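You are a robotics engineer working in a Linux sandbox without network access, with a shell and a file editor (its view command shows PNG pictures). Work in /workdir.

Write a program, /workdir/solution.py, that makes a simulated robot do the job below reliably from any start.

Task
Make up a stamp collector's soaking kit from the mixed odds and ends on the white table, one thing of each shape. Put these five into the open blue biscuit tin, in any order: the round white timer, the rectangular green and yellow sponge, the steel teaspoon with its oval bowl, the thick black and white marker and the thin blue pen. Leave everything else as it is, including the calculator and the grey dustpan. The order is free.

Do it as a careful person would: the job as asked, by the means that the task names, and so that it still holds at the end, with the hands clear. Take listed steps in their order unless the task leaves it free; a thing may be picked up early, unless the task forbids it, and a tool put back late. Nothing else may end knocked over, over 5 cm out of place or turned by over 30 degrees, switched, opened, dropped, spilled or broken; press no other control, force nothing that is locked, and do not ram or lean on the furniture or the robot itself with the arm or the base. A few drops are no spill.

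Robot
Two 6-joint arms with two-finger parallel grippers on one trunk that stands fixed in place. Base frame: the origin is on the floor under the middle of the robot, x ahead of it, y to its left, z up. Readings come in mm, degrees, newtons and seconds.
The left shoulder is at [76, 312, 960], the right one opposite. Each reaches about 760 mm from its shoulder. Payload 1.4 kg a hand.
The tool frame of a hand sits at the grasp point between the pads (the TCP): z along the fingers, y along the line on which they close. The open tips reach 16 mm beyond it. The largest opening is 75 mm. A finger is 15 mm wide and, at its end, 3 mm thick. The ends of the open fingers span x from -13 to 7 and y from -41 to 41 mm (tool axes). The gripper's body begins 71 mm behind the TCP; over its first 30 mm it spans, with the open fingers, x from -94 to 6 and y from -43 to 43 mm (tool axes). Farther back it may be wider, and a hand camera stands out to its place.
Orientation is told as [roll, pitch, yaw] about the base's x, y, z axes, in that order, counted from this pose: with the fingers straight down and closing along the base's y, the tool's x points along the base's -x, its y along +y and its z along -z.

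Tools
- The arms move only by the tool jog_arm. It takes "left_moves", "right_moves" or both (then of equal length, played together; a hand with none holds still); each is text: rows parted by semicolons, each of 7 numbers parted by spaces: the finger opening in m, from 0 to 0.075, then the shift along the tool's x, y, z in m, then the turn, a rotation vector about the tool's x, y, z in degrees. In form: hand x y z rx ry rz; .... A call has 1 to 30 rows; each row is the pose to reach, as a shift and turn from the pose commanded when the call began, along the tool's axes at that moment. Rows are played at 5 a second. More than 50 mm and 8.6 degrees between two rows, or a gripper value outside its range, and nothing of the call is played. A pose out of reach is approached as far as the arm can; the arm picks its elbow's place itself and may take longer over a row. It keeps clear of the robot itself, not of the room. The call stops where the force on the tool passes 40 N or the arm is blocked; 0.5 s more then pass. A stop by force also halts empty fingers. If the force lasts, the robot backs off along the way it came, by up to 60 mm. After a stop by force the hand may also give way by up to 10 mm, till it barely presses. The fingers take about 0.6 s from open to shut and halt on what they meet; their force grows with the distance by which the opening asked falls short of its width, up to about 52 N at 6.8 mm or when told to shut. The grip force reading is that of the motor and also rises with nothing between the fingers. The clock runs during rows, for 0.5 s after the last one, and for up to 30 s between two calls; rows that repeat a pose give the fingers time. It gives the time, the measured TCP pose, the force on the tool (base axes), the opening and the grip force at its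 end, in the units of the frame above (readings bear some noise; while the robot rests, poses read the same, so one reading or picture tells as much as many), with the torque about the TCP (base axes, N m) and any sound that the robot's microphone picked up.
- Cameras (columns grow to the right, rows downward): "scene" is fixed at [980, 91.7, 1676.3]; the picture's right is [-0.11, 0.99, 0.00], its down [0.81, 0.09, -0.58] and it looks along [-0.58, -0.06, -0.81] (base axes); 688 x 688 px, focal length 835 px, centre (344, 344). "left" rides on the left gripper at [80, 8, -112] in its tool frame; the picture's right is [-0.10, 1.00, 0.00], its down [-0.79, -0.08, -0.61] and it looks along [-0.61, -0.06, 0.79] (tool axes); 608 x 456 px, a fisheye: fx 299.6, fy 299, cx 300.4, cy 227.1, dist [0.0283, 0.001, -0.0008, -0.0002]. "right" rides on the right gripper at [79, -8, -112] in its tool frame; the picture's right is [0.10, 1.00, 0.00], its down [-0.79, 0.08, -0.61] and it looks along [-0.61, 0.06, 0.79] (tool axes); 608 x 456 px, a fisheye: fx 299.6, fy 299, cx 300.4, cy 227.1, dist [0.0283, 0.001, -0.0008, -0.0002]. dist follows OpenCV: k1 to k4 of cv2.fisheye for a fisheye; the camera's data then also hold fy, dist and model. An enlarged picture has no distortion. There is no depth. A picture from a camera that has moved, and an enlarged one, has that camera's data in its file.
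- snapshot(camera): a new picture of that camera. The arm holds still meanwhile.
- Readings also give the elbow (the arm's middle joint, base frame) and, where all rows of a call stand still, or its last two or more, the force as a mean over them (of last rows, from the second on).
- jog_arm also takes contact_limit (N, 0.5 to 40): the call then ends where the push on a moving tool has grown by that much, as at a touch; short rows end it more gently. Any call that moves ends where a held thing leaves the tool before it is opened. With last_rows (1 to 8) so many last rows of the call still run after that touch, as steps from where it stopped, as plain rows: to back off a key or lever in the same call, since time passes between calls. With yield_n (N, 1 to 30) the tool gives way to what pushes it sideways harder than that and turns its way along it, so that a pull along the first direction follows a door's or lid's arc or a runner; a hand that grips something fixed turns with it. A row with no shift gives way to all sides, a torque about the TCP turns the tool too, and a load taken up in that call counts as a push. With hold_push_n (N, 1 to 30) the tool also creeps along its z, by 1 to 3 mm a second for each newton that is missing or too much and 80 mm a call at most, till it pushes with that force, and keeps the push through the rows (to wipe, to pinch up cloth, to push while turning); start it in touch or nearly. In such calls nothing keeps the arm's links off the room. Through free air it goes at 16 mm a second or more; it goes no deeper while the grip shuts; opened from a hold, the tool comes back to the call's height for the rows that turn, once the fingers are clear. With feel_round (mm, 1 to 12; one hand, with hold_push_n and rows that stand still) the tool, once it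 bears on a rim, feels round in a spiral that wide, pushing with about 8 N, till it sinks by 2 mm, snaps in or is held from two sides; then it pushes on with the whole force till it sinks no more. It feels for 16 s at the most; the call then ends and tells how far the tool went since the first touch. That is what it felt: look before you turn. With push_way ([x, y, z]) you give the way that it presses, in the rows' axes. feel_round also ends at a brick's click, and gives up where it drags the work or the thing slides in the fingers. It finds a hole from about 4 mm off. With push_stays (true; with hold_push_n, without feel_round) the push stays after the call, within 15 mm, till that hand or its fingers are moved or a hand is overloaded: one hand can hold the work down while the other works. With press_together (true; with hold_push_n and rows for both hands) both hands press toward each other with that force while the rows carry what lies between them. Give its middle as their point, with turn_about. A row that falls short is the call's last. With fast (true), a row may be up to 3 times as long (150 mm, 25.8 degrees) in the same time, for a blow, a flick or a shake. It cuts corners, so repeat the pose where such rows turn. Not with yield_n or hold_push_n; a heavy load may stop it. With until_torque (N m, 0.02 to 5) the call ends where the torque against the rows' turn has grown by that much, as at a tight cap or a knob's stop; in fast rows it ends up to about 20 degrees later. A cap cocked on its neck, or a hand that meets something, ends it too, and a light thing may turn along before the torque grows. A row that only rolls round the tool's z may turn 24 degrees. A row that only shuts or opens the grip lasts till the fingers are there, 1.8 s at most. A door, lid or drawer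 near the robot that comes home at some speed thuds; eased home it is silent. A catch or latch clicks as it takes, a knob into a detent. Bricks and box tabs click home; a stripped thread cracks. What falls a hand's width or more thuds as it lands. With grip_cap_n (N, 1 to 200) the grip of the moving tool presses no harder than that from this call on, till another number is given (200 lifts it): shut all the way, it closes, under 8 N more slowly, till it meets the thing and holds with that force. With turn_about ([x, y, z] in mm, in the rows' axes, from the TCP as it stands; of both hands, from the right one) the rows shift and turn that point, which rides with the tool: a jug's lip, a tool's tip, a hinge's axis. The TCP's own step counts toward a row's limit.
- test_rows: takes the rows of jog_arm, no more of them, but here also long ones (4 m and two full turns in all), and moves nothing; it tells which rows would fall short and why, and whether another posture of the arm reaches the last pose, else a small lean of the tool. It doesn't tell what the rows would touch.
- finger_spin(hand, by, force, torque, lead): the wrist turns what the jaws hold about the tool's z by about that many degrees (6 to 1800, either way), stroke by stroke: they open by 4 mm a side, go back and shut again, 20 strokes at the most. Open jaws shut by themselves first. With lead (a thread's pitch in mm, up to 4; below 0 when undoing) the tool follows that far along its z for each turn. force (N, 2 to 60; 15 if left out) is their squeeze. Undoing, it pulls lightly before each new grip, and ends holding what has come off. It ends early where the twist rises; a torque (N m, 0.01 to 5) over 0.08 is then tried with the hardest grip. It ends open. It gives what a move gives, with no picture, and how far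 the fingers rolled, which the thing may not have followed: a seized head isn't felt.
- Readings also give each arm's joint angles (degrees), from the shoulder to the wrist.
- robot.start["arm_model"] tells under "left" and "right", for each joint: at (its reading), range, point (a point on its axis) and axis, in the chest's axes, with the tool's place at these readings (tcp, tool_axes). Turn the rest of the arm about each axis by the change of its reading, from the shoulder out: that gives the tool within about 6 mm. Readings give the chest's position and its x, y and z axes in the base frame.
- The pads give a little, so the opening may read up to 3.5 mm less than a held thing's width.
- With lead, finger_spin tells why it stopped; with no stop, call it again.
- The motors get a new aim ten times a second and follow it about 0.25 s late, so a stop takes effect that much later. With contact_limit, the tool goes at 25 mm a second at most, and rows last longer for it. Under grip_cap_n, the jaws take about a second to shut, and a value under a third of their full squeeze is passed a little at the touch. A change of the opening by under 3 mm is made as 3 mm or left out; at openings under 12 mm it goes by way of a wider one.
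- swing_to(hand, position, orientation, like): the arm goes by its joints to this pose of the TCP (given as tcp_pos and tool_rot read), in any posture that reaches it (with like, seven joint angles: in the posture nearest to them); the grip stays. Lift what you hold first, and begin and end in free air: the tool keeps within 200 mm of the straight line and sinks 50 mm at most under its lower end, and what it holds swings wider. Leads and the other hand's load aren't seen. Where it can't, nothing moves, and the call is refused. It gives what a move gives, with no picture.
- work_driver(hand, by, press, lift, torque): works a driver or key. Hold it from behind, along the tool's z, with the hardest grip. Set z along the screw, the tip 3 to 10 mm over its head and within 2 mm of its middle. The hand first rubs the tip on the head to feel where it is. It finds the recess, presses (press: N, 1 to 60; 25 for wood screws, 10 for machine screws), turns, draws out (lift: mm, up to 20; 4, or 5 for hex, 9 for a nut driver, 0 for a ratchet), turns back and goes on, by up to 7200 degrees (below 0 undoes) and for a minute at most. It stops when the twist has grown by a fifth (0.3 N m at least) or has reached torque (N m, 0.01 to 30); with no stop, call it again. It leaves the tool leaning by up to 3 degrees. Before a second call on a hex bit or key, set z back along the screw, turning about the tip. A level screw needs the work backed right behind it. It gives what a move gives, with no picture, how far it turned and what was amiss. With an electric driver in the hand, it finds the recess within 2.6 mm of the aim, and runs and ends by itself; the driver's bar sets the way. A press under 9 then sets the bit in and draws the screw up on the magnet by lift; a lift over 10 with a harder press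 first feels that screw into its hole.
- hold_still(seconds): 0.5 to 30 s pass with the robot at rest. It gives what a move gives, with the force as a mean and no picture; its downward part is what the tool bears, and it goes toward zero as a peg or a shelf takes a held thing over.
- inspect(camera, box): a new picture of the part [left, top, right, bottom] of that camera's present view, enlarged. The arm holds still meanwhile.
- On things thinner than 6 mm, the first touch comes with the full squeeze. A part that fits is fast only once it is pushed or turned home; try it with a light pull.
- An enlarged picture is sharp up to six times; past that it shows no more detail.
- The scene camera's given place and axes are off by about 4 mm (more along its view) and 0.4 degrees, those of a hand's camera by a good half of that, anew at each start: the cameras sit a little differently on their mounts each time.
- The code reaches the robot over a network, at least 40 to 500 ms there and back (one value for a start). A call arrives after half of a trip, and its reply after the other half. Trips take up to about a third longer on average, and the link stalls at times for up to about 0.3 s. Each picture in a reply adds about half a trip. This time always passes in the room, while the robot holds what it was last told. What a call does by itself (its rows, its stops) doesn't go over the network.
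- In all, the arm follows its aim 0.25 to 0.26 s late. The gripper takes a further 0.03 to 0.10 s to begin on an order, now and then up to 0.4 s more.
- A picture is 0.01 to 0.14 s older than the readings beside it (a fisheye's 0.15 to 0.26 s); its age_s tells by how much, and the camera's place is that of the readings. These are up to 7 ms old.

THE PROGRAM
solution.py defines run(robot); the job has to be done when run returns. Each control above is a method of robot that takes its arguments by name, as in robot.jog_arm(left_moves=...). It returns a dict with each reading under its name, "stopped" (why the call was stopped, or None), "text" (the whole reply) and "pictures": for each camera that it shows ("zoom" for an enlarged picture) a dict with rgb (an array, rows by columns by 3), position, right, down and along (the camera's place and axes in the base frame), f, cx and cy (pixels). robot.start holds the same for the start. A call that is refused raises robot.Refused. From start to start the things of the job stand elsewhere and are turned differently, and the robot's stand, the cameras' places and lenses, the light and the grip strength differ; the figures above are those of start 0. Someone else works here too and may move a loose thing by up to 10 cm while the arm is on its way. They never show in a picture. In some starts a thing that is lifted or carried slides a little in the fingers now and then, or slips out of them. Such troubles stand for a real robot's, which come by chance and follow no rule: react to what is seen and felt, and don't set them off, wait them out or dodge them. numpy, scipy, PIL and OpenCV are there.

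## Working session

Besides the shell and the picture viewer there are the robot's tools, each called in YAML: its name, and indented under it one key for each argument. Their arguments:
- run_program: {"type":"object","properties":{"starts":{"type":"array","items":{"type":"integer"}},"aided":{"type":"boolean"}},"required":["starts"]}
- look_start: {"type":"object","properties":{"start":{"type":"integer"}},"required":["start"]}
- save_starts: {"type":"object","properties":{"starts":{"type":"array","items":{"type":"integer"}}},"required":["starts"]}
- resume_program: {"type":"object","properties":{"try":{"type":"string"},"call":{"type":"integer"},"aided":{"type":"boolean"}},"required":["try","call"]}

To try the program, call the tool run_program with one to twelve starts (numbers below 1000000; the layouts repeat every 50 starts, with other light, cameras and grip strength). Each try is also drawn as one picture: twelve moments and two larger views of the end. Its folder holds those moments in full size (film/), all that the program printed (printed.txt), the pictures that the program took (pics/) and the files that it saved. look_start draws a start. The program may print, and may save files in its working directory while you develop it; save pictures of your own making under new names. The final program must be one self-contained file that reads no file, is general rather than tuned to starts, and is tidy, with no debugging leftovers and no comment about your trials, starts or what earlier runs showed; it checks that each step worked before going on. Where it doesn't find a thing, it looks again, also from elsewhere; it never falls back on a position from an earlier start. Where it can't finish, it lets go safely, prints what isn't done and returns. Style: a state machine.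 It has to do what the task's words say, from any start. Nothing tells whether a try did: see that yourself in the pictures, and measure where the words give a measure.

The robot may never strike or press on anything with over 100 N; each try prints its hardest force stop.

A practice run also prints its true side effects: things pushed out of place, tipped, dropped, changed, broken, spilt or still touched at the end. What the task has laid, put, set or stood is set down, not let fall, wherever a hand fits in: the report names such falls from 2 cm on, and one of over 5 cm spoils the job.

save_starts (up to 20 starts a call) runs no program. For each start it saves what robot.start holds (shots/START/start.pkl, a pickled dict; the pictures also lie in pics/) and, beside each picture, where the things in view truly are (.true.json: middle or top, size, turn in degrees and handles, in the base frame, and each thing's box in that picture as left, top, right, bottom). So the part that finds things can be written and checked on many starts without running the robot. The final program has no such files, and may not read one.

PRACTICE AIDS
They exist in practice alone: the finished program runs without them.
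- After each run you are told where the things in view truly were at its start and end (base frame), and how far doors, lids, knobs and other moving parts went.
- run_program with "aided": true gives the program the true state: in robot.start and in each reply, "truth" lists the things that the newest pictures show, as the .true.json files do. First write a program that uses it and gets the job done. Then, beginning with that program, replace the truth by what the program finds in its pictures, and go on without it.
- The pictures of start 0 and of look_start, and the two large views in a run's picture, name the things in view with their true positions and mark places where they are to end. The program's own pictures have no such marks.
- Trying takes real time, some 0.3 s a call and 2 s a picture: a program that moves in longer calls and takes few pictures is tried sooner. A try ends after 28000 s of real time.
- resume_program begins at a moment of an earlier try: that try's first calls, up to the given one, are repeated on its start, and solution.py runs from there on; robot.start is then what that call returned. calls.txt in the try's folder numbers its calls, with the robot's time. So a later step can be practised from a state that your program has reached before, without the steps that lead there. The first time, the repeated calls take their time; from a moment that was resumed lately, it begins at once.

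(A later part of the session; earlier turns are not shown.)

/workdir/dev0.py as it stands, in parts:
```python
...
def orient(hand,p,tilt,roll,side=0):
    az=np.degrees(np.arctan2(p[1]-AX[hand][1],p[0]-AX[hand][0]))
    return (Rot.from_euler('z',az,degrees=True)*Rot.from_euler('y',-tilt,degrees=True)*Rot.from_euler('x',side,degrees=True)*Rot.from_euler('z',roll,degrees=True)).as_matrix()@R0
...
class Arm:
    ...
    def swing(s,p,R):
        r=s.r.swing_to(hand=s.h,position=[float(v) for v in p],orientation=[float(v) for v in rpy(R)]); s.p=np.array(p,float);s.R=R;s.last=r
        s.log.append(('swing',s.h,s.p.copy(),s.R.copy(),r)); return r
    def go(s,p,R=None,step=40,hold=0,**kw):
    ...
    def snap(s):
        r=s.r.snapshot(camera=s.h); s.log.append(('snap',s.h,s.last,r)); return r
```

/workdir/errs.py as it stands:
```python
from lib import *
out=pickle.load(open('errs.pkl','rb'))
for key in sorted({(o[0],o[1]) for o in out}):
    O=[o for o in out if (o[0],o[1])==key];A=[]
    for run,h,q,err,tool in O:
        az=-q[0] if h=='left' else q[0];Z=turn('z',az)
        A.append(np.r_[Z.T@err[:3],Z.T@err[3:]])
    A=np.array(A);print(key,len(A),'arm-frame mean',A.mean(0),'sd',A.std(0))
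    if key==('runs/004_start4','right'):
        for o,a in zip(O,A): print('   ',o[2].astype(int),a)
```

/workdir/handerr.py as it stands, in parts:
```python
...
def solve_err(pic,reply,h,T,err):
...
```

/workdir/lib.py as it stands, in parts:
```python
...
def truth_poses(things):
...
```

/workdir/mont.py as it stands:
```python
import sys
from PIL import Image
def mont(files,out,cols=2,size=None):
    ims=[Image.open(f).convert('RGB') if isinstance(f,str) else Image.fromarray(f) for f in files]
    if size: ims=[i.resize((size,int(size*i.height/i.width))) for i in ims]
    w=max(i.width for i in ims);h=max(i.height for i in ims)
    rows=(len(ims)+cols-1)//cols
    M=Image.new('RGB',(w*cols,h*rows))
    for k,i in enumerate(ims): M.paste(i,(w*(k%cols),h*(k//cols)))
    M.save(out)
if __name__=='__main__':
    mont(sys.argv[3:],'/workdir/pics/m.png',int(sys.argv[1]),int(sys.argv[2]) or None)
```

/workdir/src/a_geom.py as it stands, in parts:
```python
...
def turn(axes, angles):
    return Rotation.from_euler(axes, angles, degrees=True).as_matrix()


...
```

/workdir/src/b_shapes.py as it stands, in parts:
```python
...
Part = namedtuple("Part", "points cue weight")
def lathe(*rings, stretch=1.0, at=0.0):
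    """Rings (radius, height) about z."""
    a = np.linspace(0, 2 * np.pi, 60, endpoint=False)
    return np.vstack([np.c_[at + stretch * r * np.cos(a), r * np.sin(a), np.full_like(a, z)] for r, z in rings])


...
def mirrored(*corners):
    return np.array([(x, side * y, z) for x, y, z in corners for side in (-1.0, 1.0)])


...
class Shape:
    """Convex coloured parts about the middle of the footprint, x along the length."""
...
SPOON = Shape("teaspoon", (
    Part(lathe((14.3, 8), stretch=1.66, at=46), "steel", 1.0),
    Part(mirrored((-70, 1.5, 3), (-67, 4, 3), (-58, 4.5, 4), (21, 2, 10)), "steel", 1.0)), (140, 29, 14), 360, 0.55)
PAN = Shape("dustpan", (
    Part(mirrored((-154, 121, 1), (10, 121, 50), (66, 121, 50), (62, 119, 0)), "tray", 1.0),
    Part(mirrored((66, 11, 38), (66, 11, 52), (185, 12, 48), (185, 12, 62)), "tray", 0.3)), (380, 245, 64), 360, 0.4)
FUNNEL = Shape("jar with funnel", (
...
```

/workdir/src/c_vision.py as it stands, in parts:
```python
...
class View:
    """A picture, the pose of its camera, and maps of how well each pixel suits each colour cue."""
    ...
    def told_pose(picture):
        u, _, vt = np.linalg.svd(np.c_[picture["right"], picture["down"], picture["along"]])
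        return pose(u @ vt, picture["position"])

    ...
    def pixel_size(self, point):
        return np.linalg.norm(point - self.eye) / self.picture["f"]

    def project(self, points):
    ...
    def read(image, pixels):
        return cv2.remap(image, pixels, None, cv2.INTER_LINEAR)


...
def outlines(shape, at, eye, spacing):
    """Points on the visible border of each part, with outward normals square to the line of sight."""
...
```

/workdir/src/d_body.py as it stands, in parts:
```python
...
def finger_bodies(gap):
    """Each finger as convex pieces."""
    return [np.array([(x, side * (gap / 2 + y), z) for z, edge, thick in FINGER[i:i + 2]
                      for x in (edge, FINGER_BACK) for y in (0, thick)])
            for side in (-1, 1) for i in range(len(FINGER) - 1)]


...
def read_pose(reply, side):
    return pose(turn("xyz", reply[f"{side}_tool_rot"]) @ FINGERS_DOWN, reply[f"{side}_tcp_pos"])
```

View /workdir/pics/m.png

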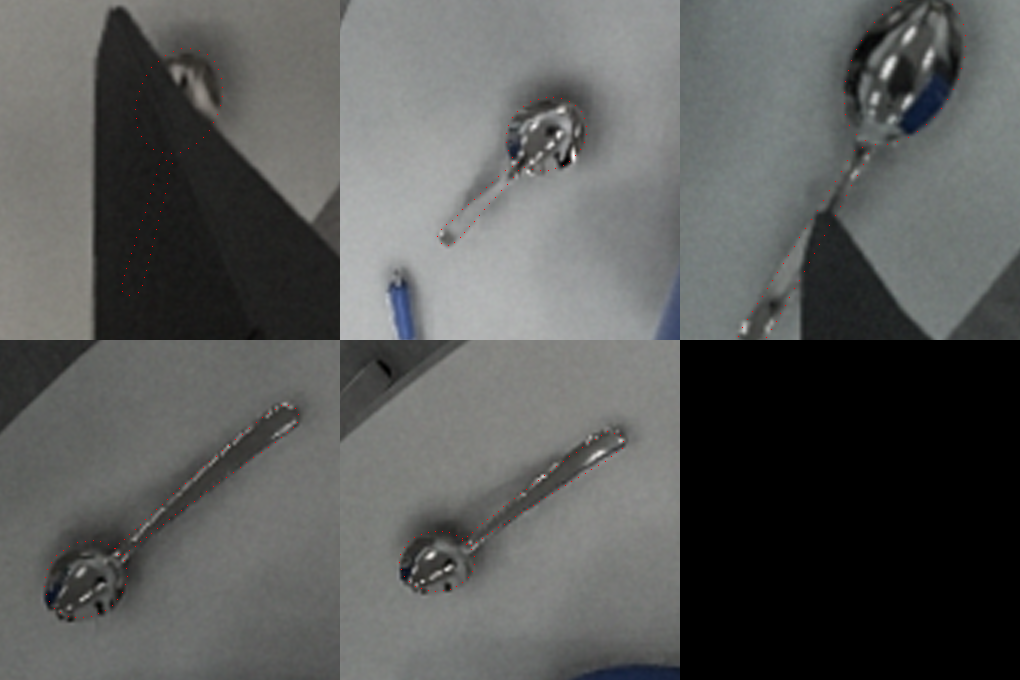

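View /workdir/pics/m2.png

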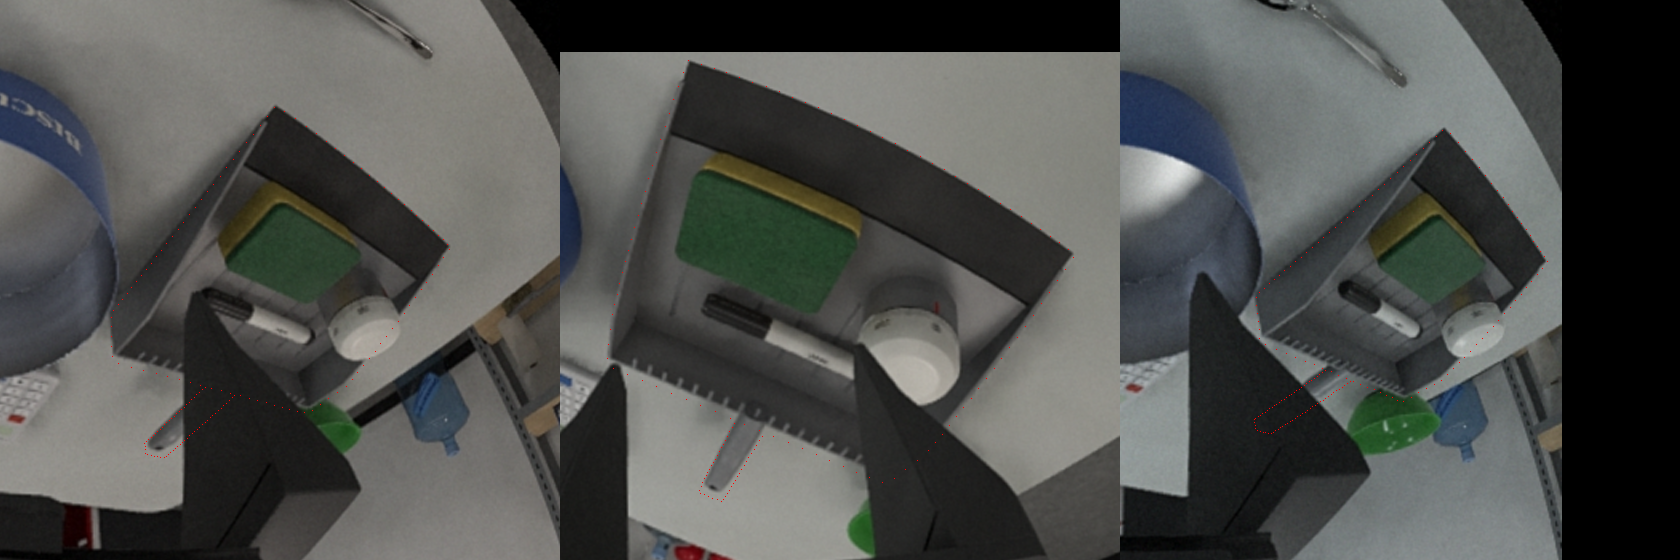

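```bash
cd /workdir; cat > cal2.py <<'E'
from handerr import *
from scipy.optimize import minimize
V=[]
for run in ['runs/004_start10','runs/004_start4','runs/004_start0']:
    log=pickle.load(open(run+'/log.pkl','rb'));last={'left':np.zeros(6),'right':np.zeros(6)};A={'left':[],'right':[]}
    for e in [e for e in log if e[0]=='snap'][::2]:
        h=e[1];r=e[2];pic=e[3]['pictures'][h];T=truth_poses(e[3]['truth'])
        err,sd,used,v=solve_err(pic,r,h,T,last[h])
        q=r[h+'_joint angles'];Z=turn('z',-q[0] if h=='left' else q[0])
        if sd[:3].max()<0.6: A[h].append(np.r_[Z.T@err[:3],Z.T@err[3:]])
        if sd[:3].max()>0.35: continue
        last[h]=err;g=v.rgb.mean(2);v.g=g;del v.__dict__['cues'];V.append((v,T))
    print(run,[(np.mean(a,0),np.std(a,0)) for a in A.values()])
def score(sh,key,signed):
    tot=0;n=0
    for v,T in V:
        if key not in T: continue
        for part,p,nn in outlines(sh,T[key],v.eye,5.0 if key is SPOON else 12):
            d=v.pixel_size(p.mean(0))*(0.8 if key is SPOON else 1.5);uv=v.project(np.stack([p-d*nn,p+d*nn]));g=v.read(v.g,uv);o=v.read(v.open,uv).min(0)
            e=(g[1]-g[0]) if signed else abs(g[1]-g[0]);tot+=np.sum(np.minimum(e,0.25)*o)/len(p)*part.weight;n+=1
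    return -tot/len(V)
def spoon(x): return Shape('s',(Part(np.vstack([lathe((x[0],x[1]),stretch=x[2]/x[0],at=x[3]),lathe((7,2),stretch=1.6,at=x[3])])+np.r_[lathe((x[0],0),stretch=x[2]/x[0]),0*lathe((1,0))][:,:1]*[0,0,x[4]/24],'steel',1),Part(mirrored((-70,1.5,x[5]),(-67,x[6]-.5,x[5]),(-58,x[6],x[5]+(x[8]-x[5])/7),(21,x[7],x[8])),'steel',1)),(1,1,1),0,0)
x0=np.array([14.3,8,23.7,46,0,3,4.5,2,10]);r=minimize(lambda x:score(spoon(x),SPOON,False),x0,method='Nelder-Mead',options=dict(maxfev=500,initial_simplex=np.vstack([x0,x0+np.eye(9)*1.5])));print(r.x,r.fun,score(spoon(x0),SPOON,False))
def pan(x): return Shape('p',(Part(mirrored((x[0],x[1],1),(x[2],x[3],x[4]),(x[5],x[6],x[4]),(x[5]-1,x[6],0)),'tray',1),Part(mirrored((66,x[7],x[8]-7),(66,x[7],x[8]+7),(x[9],x[7],x[10]-6),(x[9],x[7],x[10]+6)),'tray',.3)),(1,1,1),0,0)
x0=np.array([-154,121,10,120,47,63,119,10,43,183,54.]);r=minimize(lambda x:score(pan(x),PAN,True),x0,method='Nelder-Mead',options=dict(maxfev=600,initial_simplex=np.vstack([x0,x0+np.eye(11)*-2.5])));print(r.x,r.fun,score(pan(x0),PAN,True))
E
time python3 cal2.py
```

```text
Traceback (most recent call last):
  File "/workdir/cal2.py", line 12, in <module>
    last[h]=err;g=v.rgb.mean(2);v.g=g;del v.__dict__['cues'];V.append((v,T))
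                                          ~~~~~~~~~~^^^^^^^^
KeyError: 'cues'

real	0m0.886s
user	0m0.846s
sys	0m0.136s
```

```bash
cd /workdir; sed -i "s/del v.__dict__\['cues'\];//" cal2.py; time python3 cal2.py
```

```text
runs/004_start10 [(array([-1.3, -0.7, -1. , -2.6,  0.1,  0.8]), array([0.3, 0.2, 0.2, 1.2, 1.6, 1.1])), (array([ 3.3,  4. , -1.1, -4.3, -4.4, -5.4]), array([0.1, 0.2, 0.6, 1.4, 2. , 2.6]))]
runs/004_start4 [(array([ 2.9,  1. , -1.3,  1.5,  2.1, -6.4]), array([0.2, 0.2, 0.5, 0.8, 1.8, 1. ])), (array([-0.3,  0.7, -1.1,  2.4,  1. , -5.8]), array([0.2, 0.1, 0.2, 1. , 1.5, 0.5]))]
runs/004_start0 [(array([ 1.1, -3.3, -1.3,  1.3, -2.5,  2.7]), array([0.2, 1.3, 0.1, 2.8, 1.3, 7.2])), (array([-2.3,  2.6, -1.4, -0.9, -5.5, -4.3]), array([0.3, 0.1, 0.2, 0.3, 1.8, 1.6]))]
[13.9 10.5 22.3 45.9  1.1  1.9  4.3  1.1 11.5] -0.13191017508506775 -0.11546975
[-152.6  121.5   10.3  118.7   44.9   61.3  122.7   10.7   43.2  182.3   50.3] -0.17720860242843628 -0.14279944
real	0m48.342s
user	0m46.695s
sys	0m0.945s
```

```bash
cd /workdir; sed -i "s#key==('runs/004_start4','right')#key in [('runs/004_start0','left')]#" errs.py; python3 errs.py | head -25
```

```text
('runs/004_start0', 'left') 24 arm-frame mean [ 1.2 -3.1 -1.2 -0.  -3.2  2.1] sd [0.1 1.1 0.1 3.6 1.  5.9]
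    [17 33 78 45 89  0] [ 1.5 -3.  -1.1 -0.7 -4.8  3.5]
    [22 34 71 72 90  0] [ 1.1 -3.  -1.2  0.9 -2.9 -0.6]
    [14 30 79 58 90  0] [ 1.2 -2.8 -1.2 -0.2 -3.   1.8]
    [18 42 63 69 90  0] [ 1.1 -3.  -1.2  0.4 -2.8 -0.1]
    [18 42 56 75 90  0] [ 1.1 -2.9 -1.2  0.4 -2.2 -0.2]
    [18 42 62 69 90  0] [ 1.1 -3.  -1.2  0.3 -2.   0.1]
    [11 25 85 57 88 46] [ 0.9 -2.8 -1.5 -1.  -3.2  1.9]
    [11 41 65 57 89  0] [ 1.2 -2.9 -1.  -0.8 -1.7  2.2]
    [17 25 89 53 89  4] [ 1.2 -2.8 -1.2  0.6 -2.3  1.4]
    [15 51 40 75 90  0] [ 1.3 -4.  -1.4  2.1 -4.7  4.6]
    [15 58 20 88 90  0] [ 1.1 -7.5 -1.3 10.4 -4.9 26.2]
    [15 50 41 74 90  0] [  1.4  -0.7  -1.5 -13.7  -4.5 -11.8]
    [19 33 72 69 90  0] [ 1.2 -3.  -1.2  0.1 -2.4 -0.4]
    [15 34 73 55 90  0] [ 1.3 -2.9 -1.2 -0.1 -3.7  3. ]
    [ 13  43  56  64  90 -21] [ 1.1 -3.1 -1.4 -0.6 -3.7  2.2]
    [18 23 93 52 90  0] [ 1.3 -2.9 -1.1  0.3 -2.5  1.6]
    [18 22 88 58 90  0] [ 1.3 -2.8 -1.   0.6 -2.6  1.3]
    [18 22 93 52 90  0] [ 1.3 -2.9 -1.1  0.6 -2.7  1.9]
    [10 22 95 48 90  0] [ 1.2 -2.8 -1.2 -0.  -1.9  2.2]
    [ 17  25  89  52  90 -88] [ 1.4 -3.4 -1.   0.9 -2.6  5.2]
    [18 43 62 70 90  0] [ 1.1 -3.  -1.5  0.3 -3.9 -0.3]
    [13 41 60 65 90  0] [ 1.3 -2.9 -1.3 -0.5 -3.7  1.2]
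    [13 42 52 72 90  0] [ 1.3 -2.9 -1.3 -0.7 -4.1  1.7]
    [13 41 60 65 90  0] [ 1.3 -2.9 -1.3 -0.5 -3.9  1.5]
```

```bash
cd /workdir; cat > t3.py <<'E'
import sys
def run(robot):
    sys.stdout=open('out.txt','w')
    log=[('start',robot.start)]
    A=Arm(robot,'right',log);A.gap=0.03
    for p,tilt in (([450.,-520,820],5),([560.,-540,820],25)):
        p=np.array(p);M=orient('right',p,tilt,0)
        A.swing(p+[0,0,60],M); A.go(p,hold=1)
        A.go(p+[0,0,-30],step=8,hold=1)
        for k in range(1,13): A.go(p+[0,0,-30-4*k],step=4)
        A.snap()
        A.go(p+[0,0,20],step=20,hold=1)
        print('corrections')
        for d in ([0,0,-10],[3,0,0],[3,0,0],[-3,0,0],[-3,0,0],[0,3,0],[0,3,0],[0,-3,0],[0,-3,0],[0,0,3],[0,0,3],[0,0,3],[0,0,3],[0,0,-3],[0,0,-3],[0,0,-3],[0,0,-3]):
            A.go(A.p+d)
        r=robot.hold_still(seconds=2);print(r['right_tcp_pos'],A.last['right_tcp_pos'])
        A.go(p+[0,0,-20],step=10)
        A.go(p+[0,0,-75],step=5,contact_limit=6);print(A.last['right_tcp_pos'])
        A.p=np.array(A.last['right_tcp_pos']);A.go(p+[0,0,40])
    sys.stdout.flush()
E
cat dev0.py t3.py > solution.py
```

```text
(no output)
```

run_program:
  starts: [4]

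```text
start 4: the program ran to its end; ended at 74 s after 76 calls; force stops 0; side effects: none; picture: runs/006_start4/film.png
truly, at the start (base frame, mm): kitchen timer middle [524.0, 180.0, 771.0], turned -90.0 degrees; biscuit tin top [571.0, -156.0, 754.0], turned 70.0 degrees; sponge middle [507.0, 75.0, 770.0]; marker pen middle [584.0, 120.0, 763.0], turned -90.0 degrees; teaspoon middle [395.0, -206.0, 757.0], turned 82.0 degrees; pen middle [391.0, -386.0, 755.0], turned -72.0 degrees; biscuit tin middle [571.0, -156.0, 792.0], turned 70.0 degrees; dial middle [524.0, 180.0, 802.0], turned to 0.0 degrees (shut 0.0, open 355.0)
truly, at the end (base frame, mm): kitchen timer middle [524.0, 180.0, 771.0], turned -90.0 degrees; sponge middle [507.0, 75.0, 770.0]; marker pen middle [584.0, 120.0, 763.0], turned -90.0 degrees; teaspoon middle [395.0, -206.0, 757.0], turned 82.0 degrees; pen middle [391.0, -386.0, 755.0], turned -72.0 degrees; funnel middle [677.0, -370.0, 856.0], turned -90.0 degrees; glass jar middle [677.0, -374.0, 806.0], turned -95.0 degrees; glass stopper middle [702.0, -663.0, 772.0], turned -90.0 degrees; bowl middle [802.0, -385.0, 779.0], turned -90.0 degrees; biscuit tin middle [571.0, -156.0, 792.0], turned 70.0 degrees; sticky notes middle [770.0, -200.0, 755.0], turned -90.0 degrees; dial middle [524.0, 180.0, 802.0], turned to 0.0 degrees (shut 0.0, open 355.0)
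truly, parts that move: dial turns from 0 (shut) to 355 (open) degrees: 0 at the start, 0 to 0 on the way, 0 at the end
```

```bash
cd /workdir; cut -c10-130 runs/006_start4/out.txt | sed 's/None//; s/  */ /g'
```

```text
 [ 450. -520. 820.] err [ 0.8 -2.9 6.1] [-0.9 -0.8 -0.1] [0.1, -0.1, 1.9] 
 [ 450. -520. 790.] err [ 2.3 -4. 6.5] [-0.9 -0.8 -0.1] [0.1, -0.2, 0.8] 
 [ 450. -520. 786.] err [ 1.3 -3.1 6.3] [-0.8 -0.7 -0.1] [2.3, -1.7, 1.6] 
 [ 450. -520. 782.] err [ 1.7 -3.4 6.9] [-0.8 -0.7 -0.1] [-0.1, 0.0, 2.4] 
 [ 450. -520. 778.] err [ 2. -3.4 6.8] [-0.9 -0.8 -0.1] [0.4, -0.1, 2.2] 
 [ 450. -520. 774.] err [ 1.9 -3.4 6.5] [-0.8 -0.7 -0.1] [0.0, -0.6, 1.8] 
 [ 450. -520. 770.] err [ 2.4 -3.3 6.4] [-0.8 -0.7 -0.1] [2.6, -2.2, 1.2] 
 [ 450. -520. 766.] err [ 2. -3.5 6.8] [-0.9 -0.8 -0.1] [-2.7, 1.9, 2.1] 
 [ 450. -520. 762.] err [ 2.1 -3.3 6.5] [-0.8 -0.7 -0.1] [-2.3, 0.3, 1.1] 
 [ 450. -520. 758.] err [ 2.3 -3.5 8.7] [-0.9 -0.8 -0.1] [0.6, 0.1, 3.9] 
 [ 450. -520. 754.] err [ 2.3 -3.5 12.5] [-0.9 -0.8 -0.1] [-0.8, -0.3, 4.5] 
 [ 450. -520. 750.] err [ 2.1 -3.8 16.2] [-0.8 -0.7 -0.1] [-4.9, 2.7, 5.6] 
 [ 450. -520. 746.] err [ 2.1 -3.8 20. ] [-0.9 -0.8 -0.1] [-1.6, 1.2, 7.6] 
 [ 450. -520. 742.] err [ 2.3 -3.5 23.6] [-0.8 -0.7 -0. ] [-5.4, 3.3, 8.8] 
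 [ 450. -520. 840.] err [-4.3 -0.6 -9.6] [ 0.1 1.1 -0.2] [-7.0, 3.5, -2.9] 
ns
 [ 450. -520. 830.] err [ 0.8 -2.1 -0.2] [-0.4 -0. -0.1] [2.0, -0.7, 1.4] 
 [ 453. -520. 830.] err [-2. -1.8 0.8] [-0.4 -0. -0.1] [-4.4, 2.3, -0.1] 
 [ 456. -520. 830.] err [-1.3 -2.8 3.5] [-0.5 -0.3 0. ] [-5.6, 2.9, -0.6] 
 [ 453. -520. 830.] err [ 1.4 -3.1 3.1] [-0.6 -0.4 -0.1] [1.7, -1.4, 0.8] 
 [ 450. -520. 830.] err [-1.5 -0.6 -2.8] [-0. 0.6 -0.1] [3.7, -2.0, -0.3] 
 [ 450. -517. 830.] err [-1.7 -2.1 -4.3] [0.1 0.8 0. ] [9.2, -6.4, 0.1] 
 [ 450. -514. 830.] err [-2.7 -1.6 -6.3] [0.2 0.9 0. ] [5.7, -5.1, 0.2] 
 [ 450. -517. 830.] err [-3.2 0.7 -6.5] [ 0.2 0.9 -0.1] [-2.6, 1.1, -1.3] 
 [ 450. -520. 830.] err [-0.9 0.7 -3.2] [-0.1 0.4 -0.2] [-4.5, 2.6, -1.2] 
 [ 450. -520. 833.] err [-0.6 0.6 -3.6] [-0.1 0.5 -0.2] [-1.9, 0.3, 0.3] 
 [ 450. -520. 836.] err [-1. 0.7 -5.2] [-0. 0.6 -0.2] [-2.0, 1.6, -1.6] 
 [ 450. -520. 839.] err [-1.9 1.8 -6.7] [ 0.2 0.9 -0.1] [-1.6, 0.5, -1.4] 
 [ 450. -520. 842.] err [-2.7 2.2 -8.4] [ 0.3 1.1 -0.1] [0.4, 0.4, -1.8] 
 [ 450. -520. 839.] err [-2.2 1.3 -4.9] [ 0.2 0.9 -0.2] [7.5, -3.8, -1.2] 
 [ 450. -520. 836.] err [-1.1 0.8 -2.4] [ 0. 0.7 -0.2] [4.4, -1.7, -1.1] 
 [ 450. -520. 833.] err [-0.6 0.6 -1.7] [-0.1 0.5 -0.2] [2.0, -0.6, 0.6] 
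 [ 450. -520. 830.] err [ 0.5 -0.3 -0.2] [-0.3 0.1 -0.2] [0.2, 0.0, 1.6] 
520.1, 829.8] [450.5, -520.3, 829.8]
 [ 450. -520. 800.] err [ 2.4 -1.7 7.3] [-0.6 -0.5 -0.2] [0.1, -0.8, 1.2] 
 [ 450. -520. 745.] err [ 2.5 -1.3 22.3] [-0.6 -0.2 -0.1] [0.7, -0.1, 0.2] stopped in row 12 (right hand): the force on 
521.3, 767.3]
 [ 450. -520. 860.] err [-2.9 3. -8. ] [-0.3 0.3 -0. ] [0.0, 0.3, -2.4] 
 [ 560. -540. 820.] err [ 0.4 -3. 8.4] [-0.3 -0.7 -0.2] [1.4, -0.7, 2.1] 
 [ 560. -540. 790.] err [ 1.7 -3.3 9.6] [-0.4 -0.8 -0.2] [-1.0, -0.2, 1.9] 
 [ 560. -540. 786.] err [ 1.1 -3.2 8.7] [-0.3 -0.7 -0.2] [-0.7, -0.3, 1.8] 
 [ 560. -540. 782.] err [ 1.6 -3.1 10.2] [-0.4 -0.8 -0.2] [0.2, 1.0, 0.7] 
 [ 560. -540. 778.] err [ 1.3 -3. 9.4] [-0.4 -0.8 -0.2] [0.4, -1.4, 2.3] 
 [ 560. -540. 774.] err [ 1.4 -2.6 8.5] [-0.3 -0.6 -0.1] [-0.9, -1.3, 1.6] 
 [ 560. -540. 770.] err [ 2.3 -2.5 9.6] [-0.4 -0.8 -0.1] [-2.4, 0.5, 1.4] 
 [ 560. -540. 766.] err [ 2. -2.6 8.9] [-0.3 -0.7 -0.1] [0.3, -0.3, 2.3] 
 [ 560. -540. 762.] err [ 2.1 -2.6 9.4] [-0.4 -0.8 -0.1] [-0.2, 0.0, 2.0] 
 [ 560. -540. 758.] err [ 3.1 -2.9 10.4] [-0.4 -0.9 -0.1] [-0.9, -0.3, 2.2] 
 [ 560. -540. 754.] err [ 3.2 -2.8 14.2] [-0.4 -0.9 -0.1] [0.5, -1.1, 3.8] 
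 [ 560. -540. 750.] err [ 2.9 -3. 17.9] [-0.4 -0.9 -0.1] [0.8, -0.4, 6.2] 
 [ 560. -540. 746.] err [ 3. -3. 21.8] [-0.4 -0.9 -0.1] [-0.2, -0.6, 6.9] 
 [ 560. -540. 742.] err [ 2.9 -3. 25.5] [-0.5 -0.9 -0.1] [-1.5, 0.6, 8.3] 
 [ 560. -540. 840.] err [ -3.3 0.1 -10.6] [ 0.4 0.9 -0.1] [-1.9, 0.2, -2.6] 
ns
 [ 560. -540. 830.] err [-0.6 -0.9 -3.2] [ 0. 0.3 -0.1] [0.3, -1.1, 0.0] 
 [ 563. -540. 830.] err [-2.4 -1. -1.2] [-0. 0.1 -0.1] [-8.4, 3.6, -1.6] 
 [ 566. -540. 830.] err [-0.3 -2.8 6.7] [-0.5 -0.8 -0. ] [-8.3, 3.5, -0.2] 
 [ 563. -540. 830.] err [ 1.4 -3.1 5.9] [-0.3 -0.7 -0.1] [8.6, -2.4, 0.1] 
 [ 560. -540. 830.] err [-1.7 -0.2 -4.5] [ 0.3 0.5 -0.1] [1.2, 0.2, -0.2] 
 [ 560. -537. 830.] err [-2.5 -1.7 -6.7] [ 0.3 0.7 -0.1] [6.1, -2.5, -0.4] 
 [ 560. -534. 830.] err [-3.6 -1.2 -7.9] [0.4 0.9 0. ] [2.1, -2.0, -1.3] 
 [ 560. -537. 830.] err [-3.9 1. -8.4] [ 0.5 0.9 -0. ] [-1.0, 1.9, -1.7] 
 [ 560. -540. 830.] err [-1.5 1.4 -3.5] [ 0.3 0.3 -0.1] [1.3, -0.2, -0.9] 
 [ 560. -540. 833.] err [-2.5 2.1 -6.9] [ 0.3 0.5 -0.1] [-1.7, 0.8, -1.7] 
 [ 560. -540. 836.] err [-0.9 1.2 -5.3] [ 0.2 0.2 -0.1] [3.4, -1.5, -1.3] 
 [ 560. -540. 839.] err [-2.3 1.4 -7.8] [ 0.4 0.6 -0.1] [-2.2, 2.0, -1.5] 
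 [ 560. -540. 842.] err [ -3. 2.2 -10.2] [ 0.4 0.9 -0.2] [-2.1, 1.3, -1.0] 
 [ 560. -540. 839.] err [-1.8 1.3 -5.9] [ 0.4 0.6 -0.1] [-2.7, 3.1, -1.2] 
 [ 560. -540. 836.] err [-0.5 0.9 -2.6] [ 0.2 0.2 -0.1] [4.3, -1.8, 0.8] 
 [ 560. -540. 833.] err [1. 1.8 0.6] [ 0. 0.1 -0.1] [9.7, -3.9, 0.9] 
 [ 560. -540. 830.] err [0.5 0.5 0.9] [ 0.1 -0. -0.1] [3.1, -1.1, 0.8] 
539.5, 830.8] [560.5, -539.5, 830.9]
 [ 560. -540. 800.] err [2.7 0.1 8.8] [-0.3 -0.9 -0. ] [0.0, -0.4, 1.6] 
 [ 560. -540. 745.] err [ 0.6 0.2 39.5] [-0.1 -0.2 -0.2] [6.4, -3.1, -0.4] stopped in row 7 (right hand): the force on 
539.8, 784.5]
 [ 560. -540. 860.] err [-3.3 1.9 -9. ] [ 0.4 0.8 -0.2] [-6.4, 3.5, -1.9] 
```

```bash
cd /workdir; python3 - <<'E'
s=open('src/b_shapes.py').read()
s=s.replace("Part(lathe((14.3, 8), stretch=1.66, at=46)","Part(lathe((14.1, 10.5), (7, 2), stretch=1.62, at=46)").replace("mirrored((-70, 1.5, 3), (-67, 4, 3), (-58, 4.5, 4), (21, 2, 10))","mirrored((-70, 1.5, 2), (-67, 3.9, 2), (-58, 4.3, 3.3), (21, 1.6, 11.5))")
s=s.replace("mirrored((-154, 121, 1), (10, 121, 50), (66, 121, 50), (62, 119, 0))","mirrored((-152.6, 121.5, 1), (10, 120, 45), (61.3, 122, 45), (60.3, 122, 0))").replace("mirrored((66, 11, 38), (66, 11, 52), (185, 12, 48), (185, 12, 62))","mirrored((64, 10.7, 36), (64, 10.7, 50), (182, 10.7, 44), (182, 10.7, 57))")
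open('src/b_shapes.py','w').write(s)
E
cat > fing.py <<'E'
from lib import *
V=[]
for s in range(30):
    st=pickle.load(open(f'shots/{s}/start.pkl','rb'))
    for h in('left','right'):
        p=st['pictures'][h];v=View(p,np.linalg.inv(read_pose(st,h))@View.told_pose(p));V.append((s,h,v,st[h+'_finger_gap']))
for h in ('left','right'):
    print(h,np.mean([v.eye for s,hh,v,g in V if hh==h],0),np.std([v.eye for s,hh,v,g in V if hh==h],0))
def fshape(gap):
    return Shape('f',tuple(Part(b,'grey',1) for b in finger_bodies(gap)),(1,1,1),0,0)
ims=[]
for s,h,v,g in V[:2]+V[8:10]+V[20:22]:
    k=3;im=cv2.resize((255*(v.picture['rgb']/255.)**.6).astype('u1'),None,fx=k,fy=k,interpolation=cv2.INTER_CUBIC)
    for b in finger_bodies(g):
        hull=cv2.convexHull(((v.project(b)+.5)*k-.5).astype('i'));cv2.polylines(im,[hull],True,(255,0,0),1)
    ims.append(im[165*k:275*k,155*k:455*k])
from mont import mont
mont(ims,'pics/m.png',2)
E
python3 fing.py
```

```text
left [  79.5    7.8 -111.6] [0.4 0.5 0.1]
right [  79.6   -7.8 -111.7] [0.2 0.2 0.1]
```

View /workdir/pics/m.png

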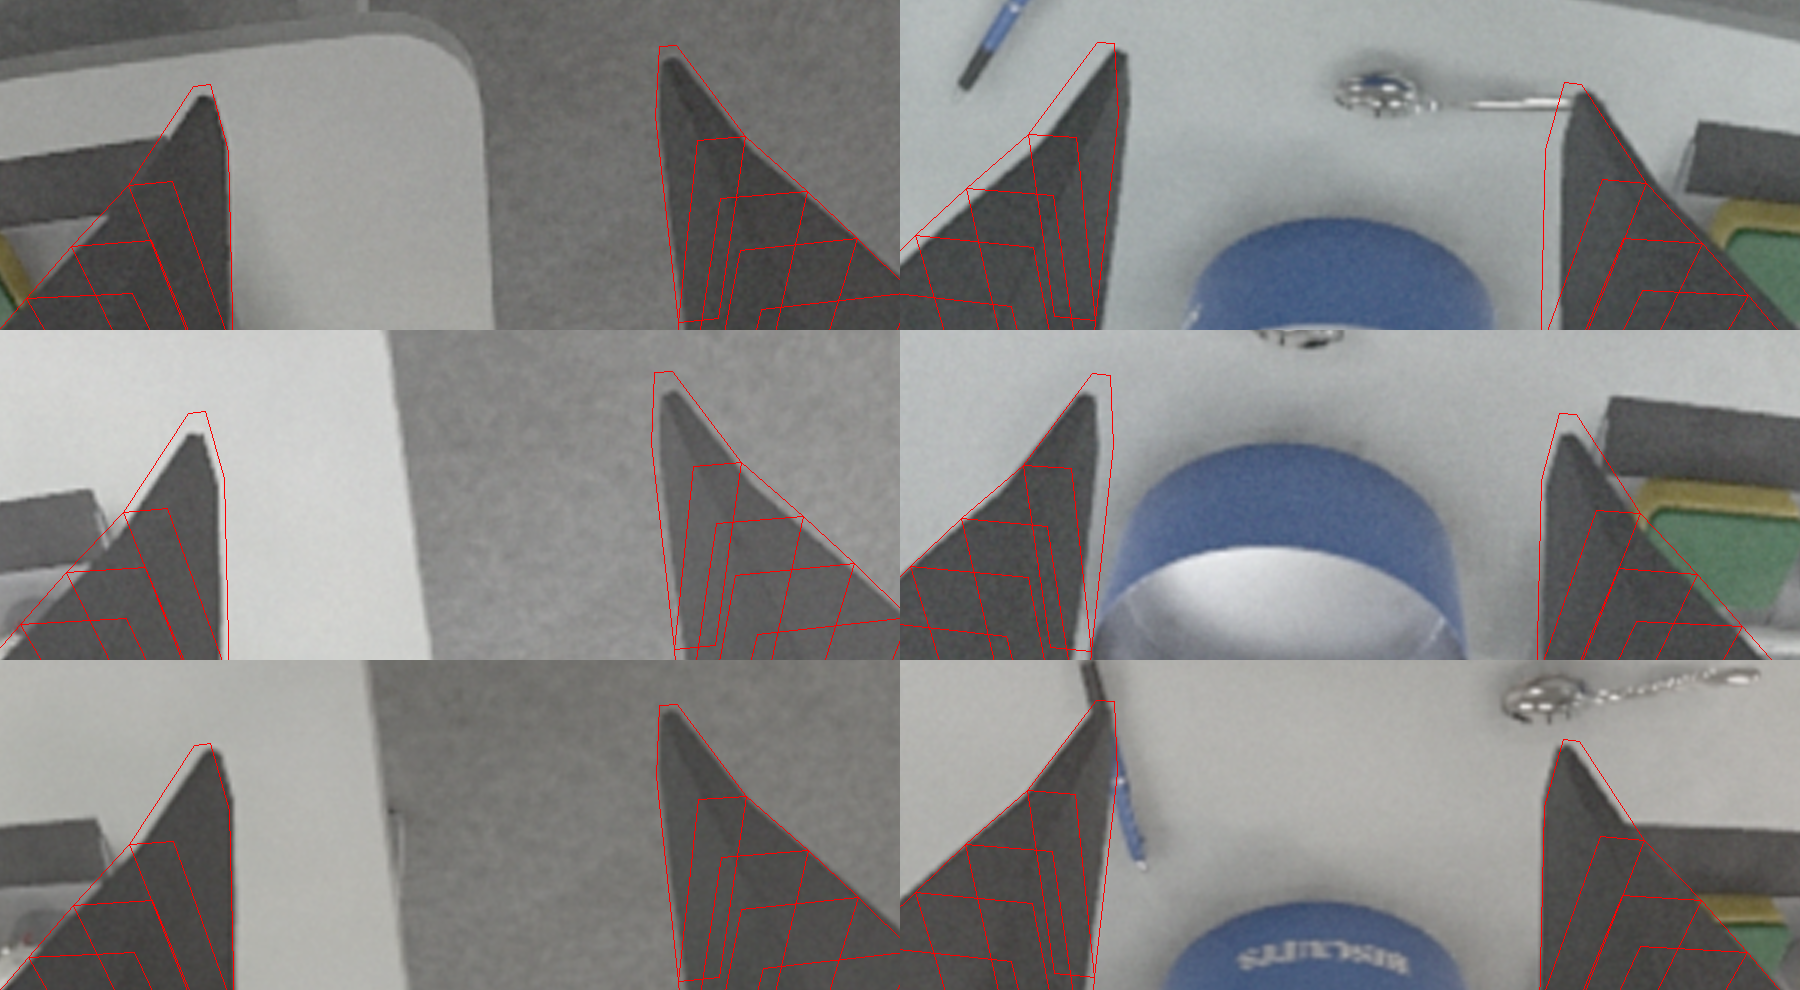

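```bash
cd /workdir && ls && wc -l src/*.py && cat src/a_geom.py src/b_shapes.py
```

```text
ba.pkl
ba.py
cal2.py
crop.py
dev0.py
errs.pkl
errs.py
fing.py
geo.py
geo2.py
handerr.py
lib.py
mont.py
pics
runs
shots
solution.py
src
start0
t1.py
t2.py
t3.py
tab.py
test_scene.py
truecam.py
   69 src/a_geom.py
   62 src/b_shapes.py
  211 src/c_vision.py
   25 src/d_body.py
  367 total
"""Puts the timer, sponge, teaspoon, marker and pen into the biscuit tin.

Lengths are in mm and angles in degrees, unless a name says otherwise. A pose is a 4 x 4 matrix.
"""
from collections import namedtuple
from dataclasses import dataclass
from functools import cached_property

import cv2
import numpy as np
from scipy.spatial.transform import Rotation

TABLE = 750.0
UP = np.array([0.0, 0.0, 1.0])
FINGERS_DOWN = np.diag([-1.0, 1.0, -1.0])
WORK_AREA = np.array([[230.0, -680.0], [860.0, 460.0]])


# ---------------------------------------------------------------- geometry

def unit(v):
    return v / np.maximum(np.linalg.norm(v, axis=-1, keepdims=True), 1e-9)


def pose(rotation, position):
    """One pose, or a stack of them."""
    position = np.asarray(position, float)
    out = np.zeros(position.shape[:-1] + (4, 4))
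    out[..., :3, :3], out[..., :3, 3], out[..., 3, 3] = rotation, position, 1.0
    return out


def turn(axes, angles):
    return Rotation.from_euler(axes, angles, degrees=True).as_matrix()


def flat_pose(x, y, z, yaw):
    return pose(turn("z", yaw), [x, y, z])


def yaw_of(p):
    return np.degrees(np.arctan2(p[..., 1, 0], p[..., 0, 0]))


def apply(p, points):
    return points @ np.swapaxes(p[..., :3, :3], -1, -2) + p[..., None, :3, 3]


def shifted(p, shift):
    return pose(p[..., :3, :3], p[..., :3, 3] + shift)


def nudged(p, twist):
    """The pose turned about its own origin (twist[:3]) and shifted (twist[3:]), in base axes."""
    return pose(Rotation.from_rotvec(twist[:3], degrees=True).as_matrix() @ p[:3, :3], p[:3, 3] + twist[3:])


def twist_between(a, b):
    return np.r_[Rotation.from_matrix(b[:3, :3] @ a[:3, :3].T).as_rotvec(degrees=True), b[:3, 3] - a[:3, 3]]


def grid(*axes):
    return np.stack(np.meshgrid(*axes, indexing="ij"), -1).reshape(-1, len(axes)).astype(float)


def ramp(value, low, high):
    return np.clip((value - low) / (high - low), 0.0, 1.0)


# ---------------------------------------------------------------- what the things look like

Part = namedtuple("Part", "points cue weight")


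def lathe(*rings, stretch=1.0, at=0.0):
    """Rings (radius, height) about z."""
    a = np.linspace(0, 2 * np.pi, 60, endpoint=False)
    return np.vstack([np.c_[at + stretch * r * np.cos(a), r * np.sin(a), np.full_like(a, z)] for r, z in rings])


def rod(height, *rings):
    """Rings (place along x, radius) about a level axis."""
    a = np.linspace(0, 2 * np.pi, 20, endpoint=False)
    return np.vstack([np.c_[np.full_like(a, x), r * np.cos(a), height + r * np.sin(a)] for x, r in rings])


def slab(length, width, corner, bottom, top):
    rings = lathe((corner, bottom), (corner, top))
    return rings + np.sign(rings + 1e-9) * [length / 2 - corner, width / 2 - corner, 0]


def mirrored(*corners):
    return np.array([(x, side * y, z) for x, y, z in corners for side in (-1.0, 1.0)])


@dataclass(frozen=True, eq=False)
class Shape:
    """Convex coloured parts about the middle of the footprint, x along the length."""
    name: str
    parts: tuple
    size: tuple
    period: float  # the turn about z after which it looks the same; 0 for round things
    sure: float    # the least match that counts as having seen it


TIN = Shape("biscuit tin", (
    Part(lathe((96.9, 83.7)), "mouth", 1.0),
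    Part(lathe((97.4, 0.8), (97, 82.7)), "blue", 1.0)), (196, 196, 85), 0, 0.45)
TIMER = Shape("timer", (
    Part(lathe((31, 35.2), (31, 46), (30.6, 52), (28.5, 56), (20, 61)), "light", 1.0),
    Part(lathe((30.7, 0), (30.7, 33)), "grey", 0.25)), (62, 62, 61), 0, 0.66)
SPONGE = Shape("sponge", (
    Part(slab(93.5, 63, 7, 24.6, 30.5), "green", 1.0),
    Part(slab(93.5, 63.5, 7, 1, 24), "yellow", 0.3)), (92, 62, 31), 180, 0.5)
MARKER = Shape("marker", (
    Part(rod(8.5, (19, 8.8), (64, 8.8), (67.3, 7.5)), "dark", 1.0),
    Part(rod(8.5, (-59, 8), (19, 8)), "light", 0.7),
    Part(rod(8.5, (-67.2, 7.6), (-59, 8.2)), "dark", 0.5)), (135, 18, 18), 360, 0.55)
PEN = Shape("pen", (
    Part(rod(5, (-61.8, 3.5), (-58, 4.8), (19.4, 4.8)), "blue", 1.0),
    Part(rod(5, (19.4, 4.5), (52.7, 4.5)), "dark", 0.7)), (142, 10, 10), 360, 0.55)
SPOON = Shape("teaspoon", (
    Part(lathe((14.1, 10.5), (7, 2), stretch=1.62, at=46), "steel", 1.0),
    Part(mirrored((-70, 1.5, 2), (-67, 3.9, 2), (-58, 4.3, 3.3), (21, 1.6, 11.5)), "steel", 1.0)), (140, 29, 14), 360, 0.55)
PAN = Shape("dustpan", (
    Part(mirrored((-152.6, 121.5, 1), (10, 120, 45), (61.3, 122, 45), (60.3, 122, 0)), "tray", 1.0),
    Part(mirrored((64, 10.7, 36), (64, 10.7, 50), (182, 10.7, 44), (182, 10.7, 57)), "tray", 0.3)), (380, 245, 64), 360, 0.4)
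FUNNEL = Shape("jar with funnel", (
    Part(lathe((43, 141), (38, 112)), "teal", 1.0),), (124, 124, 145), 0, 0.25)
```

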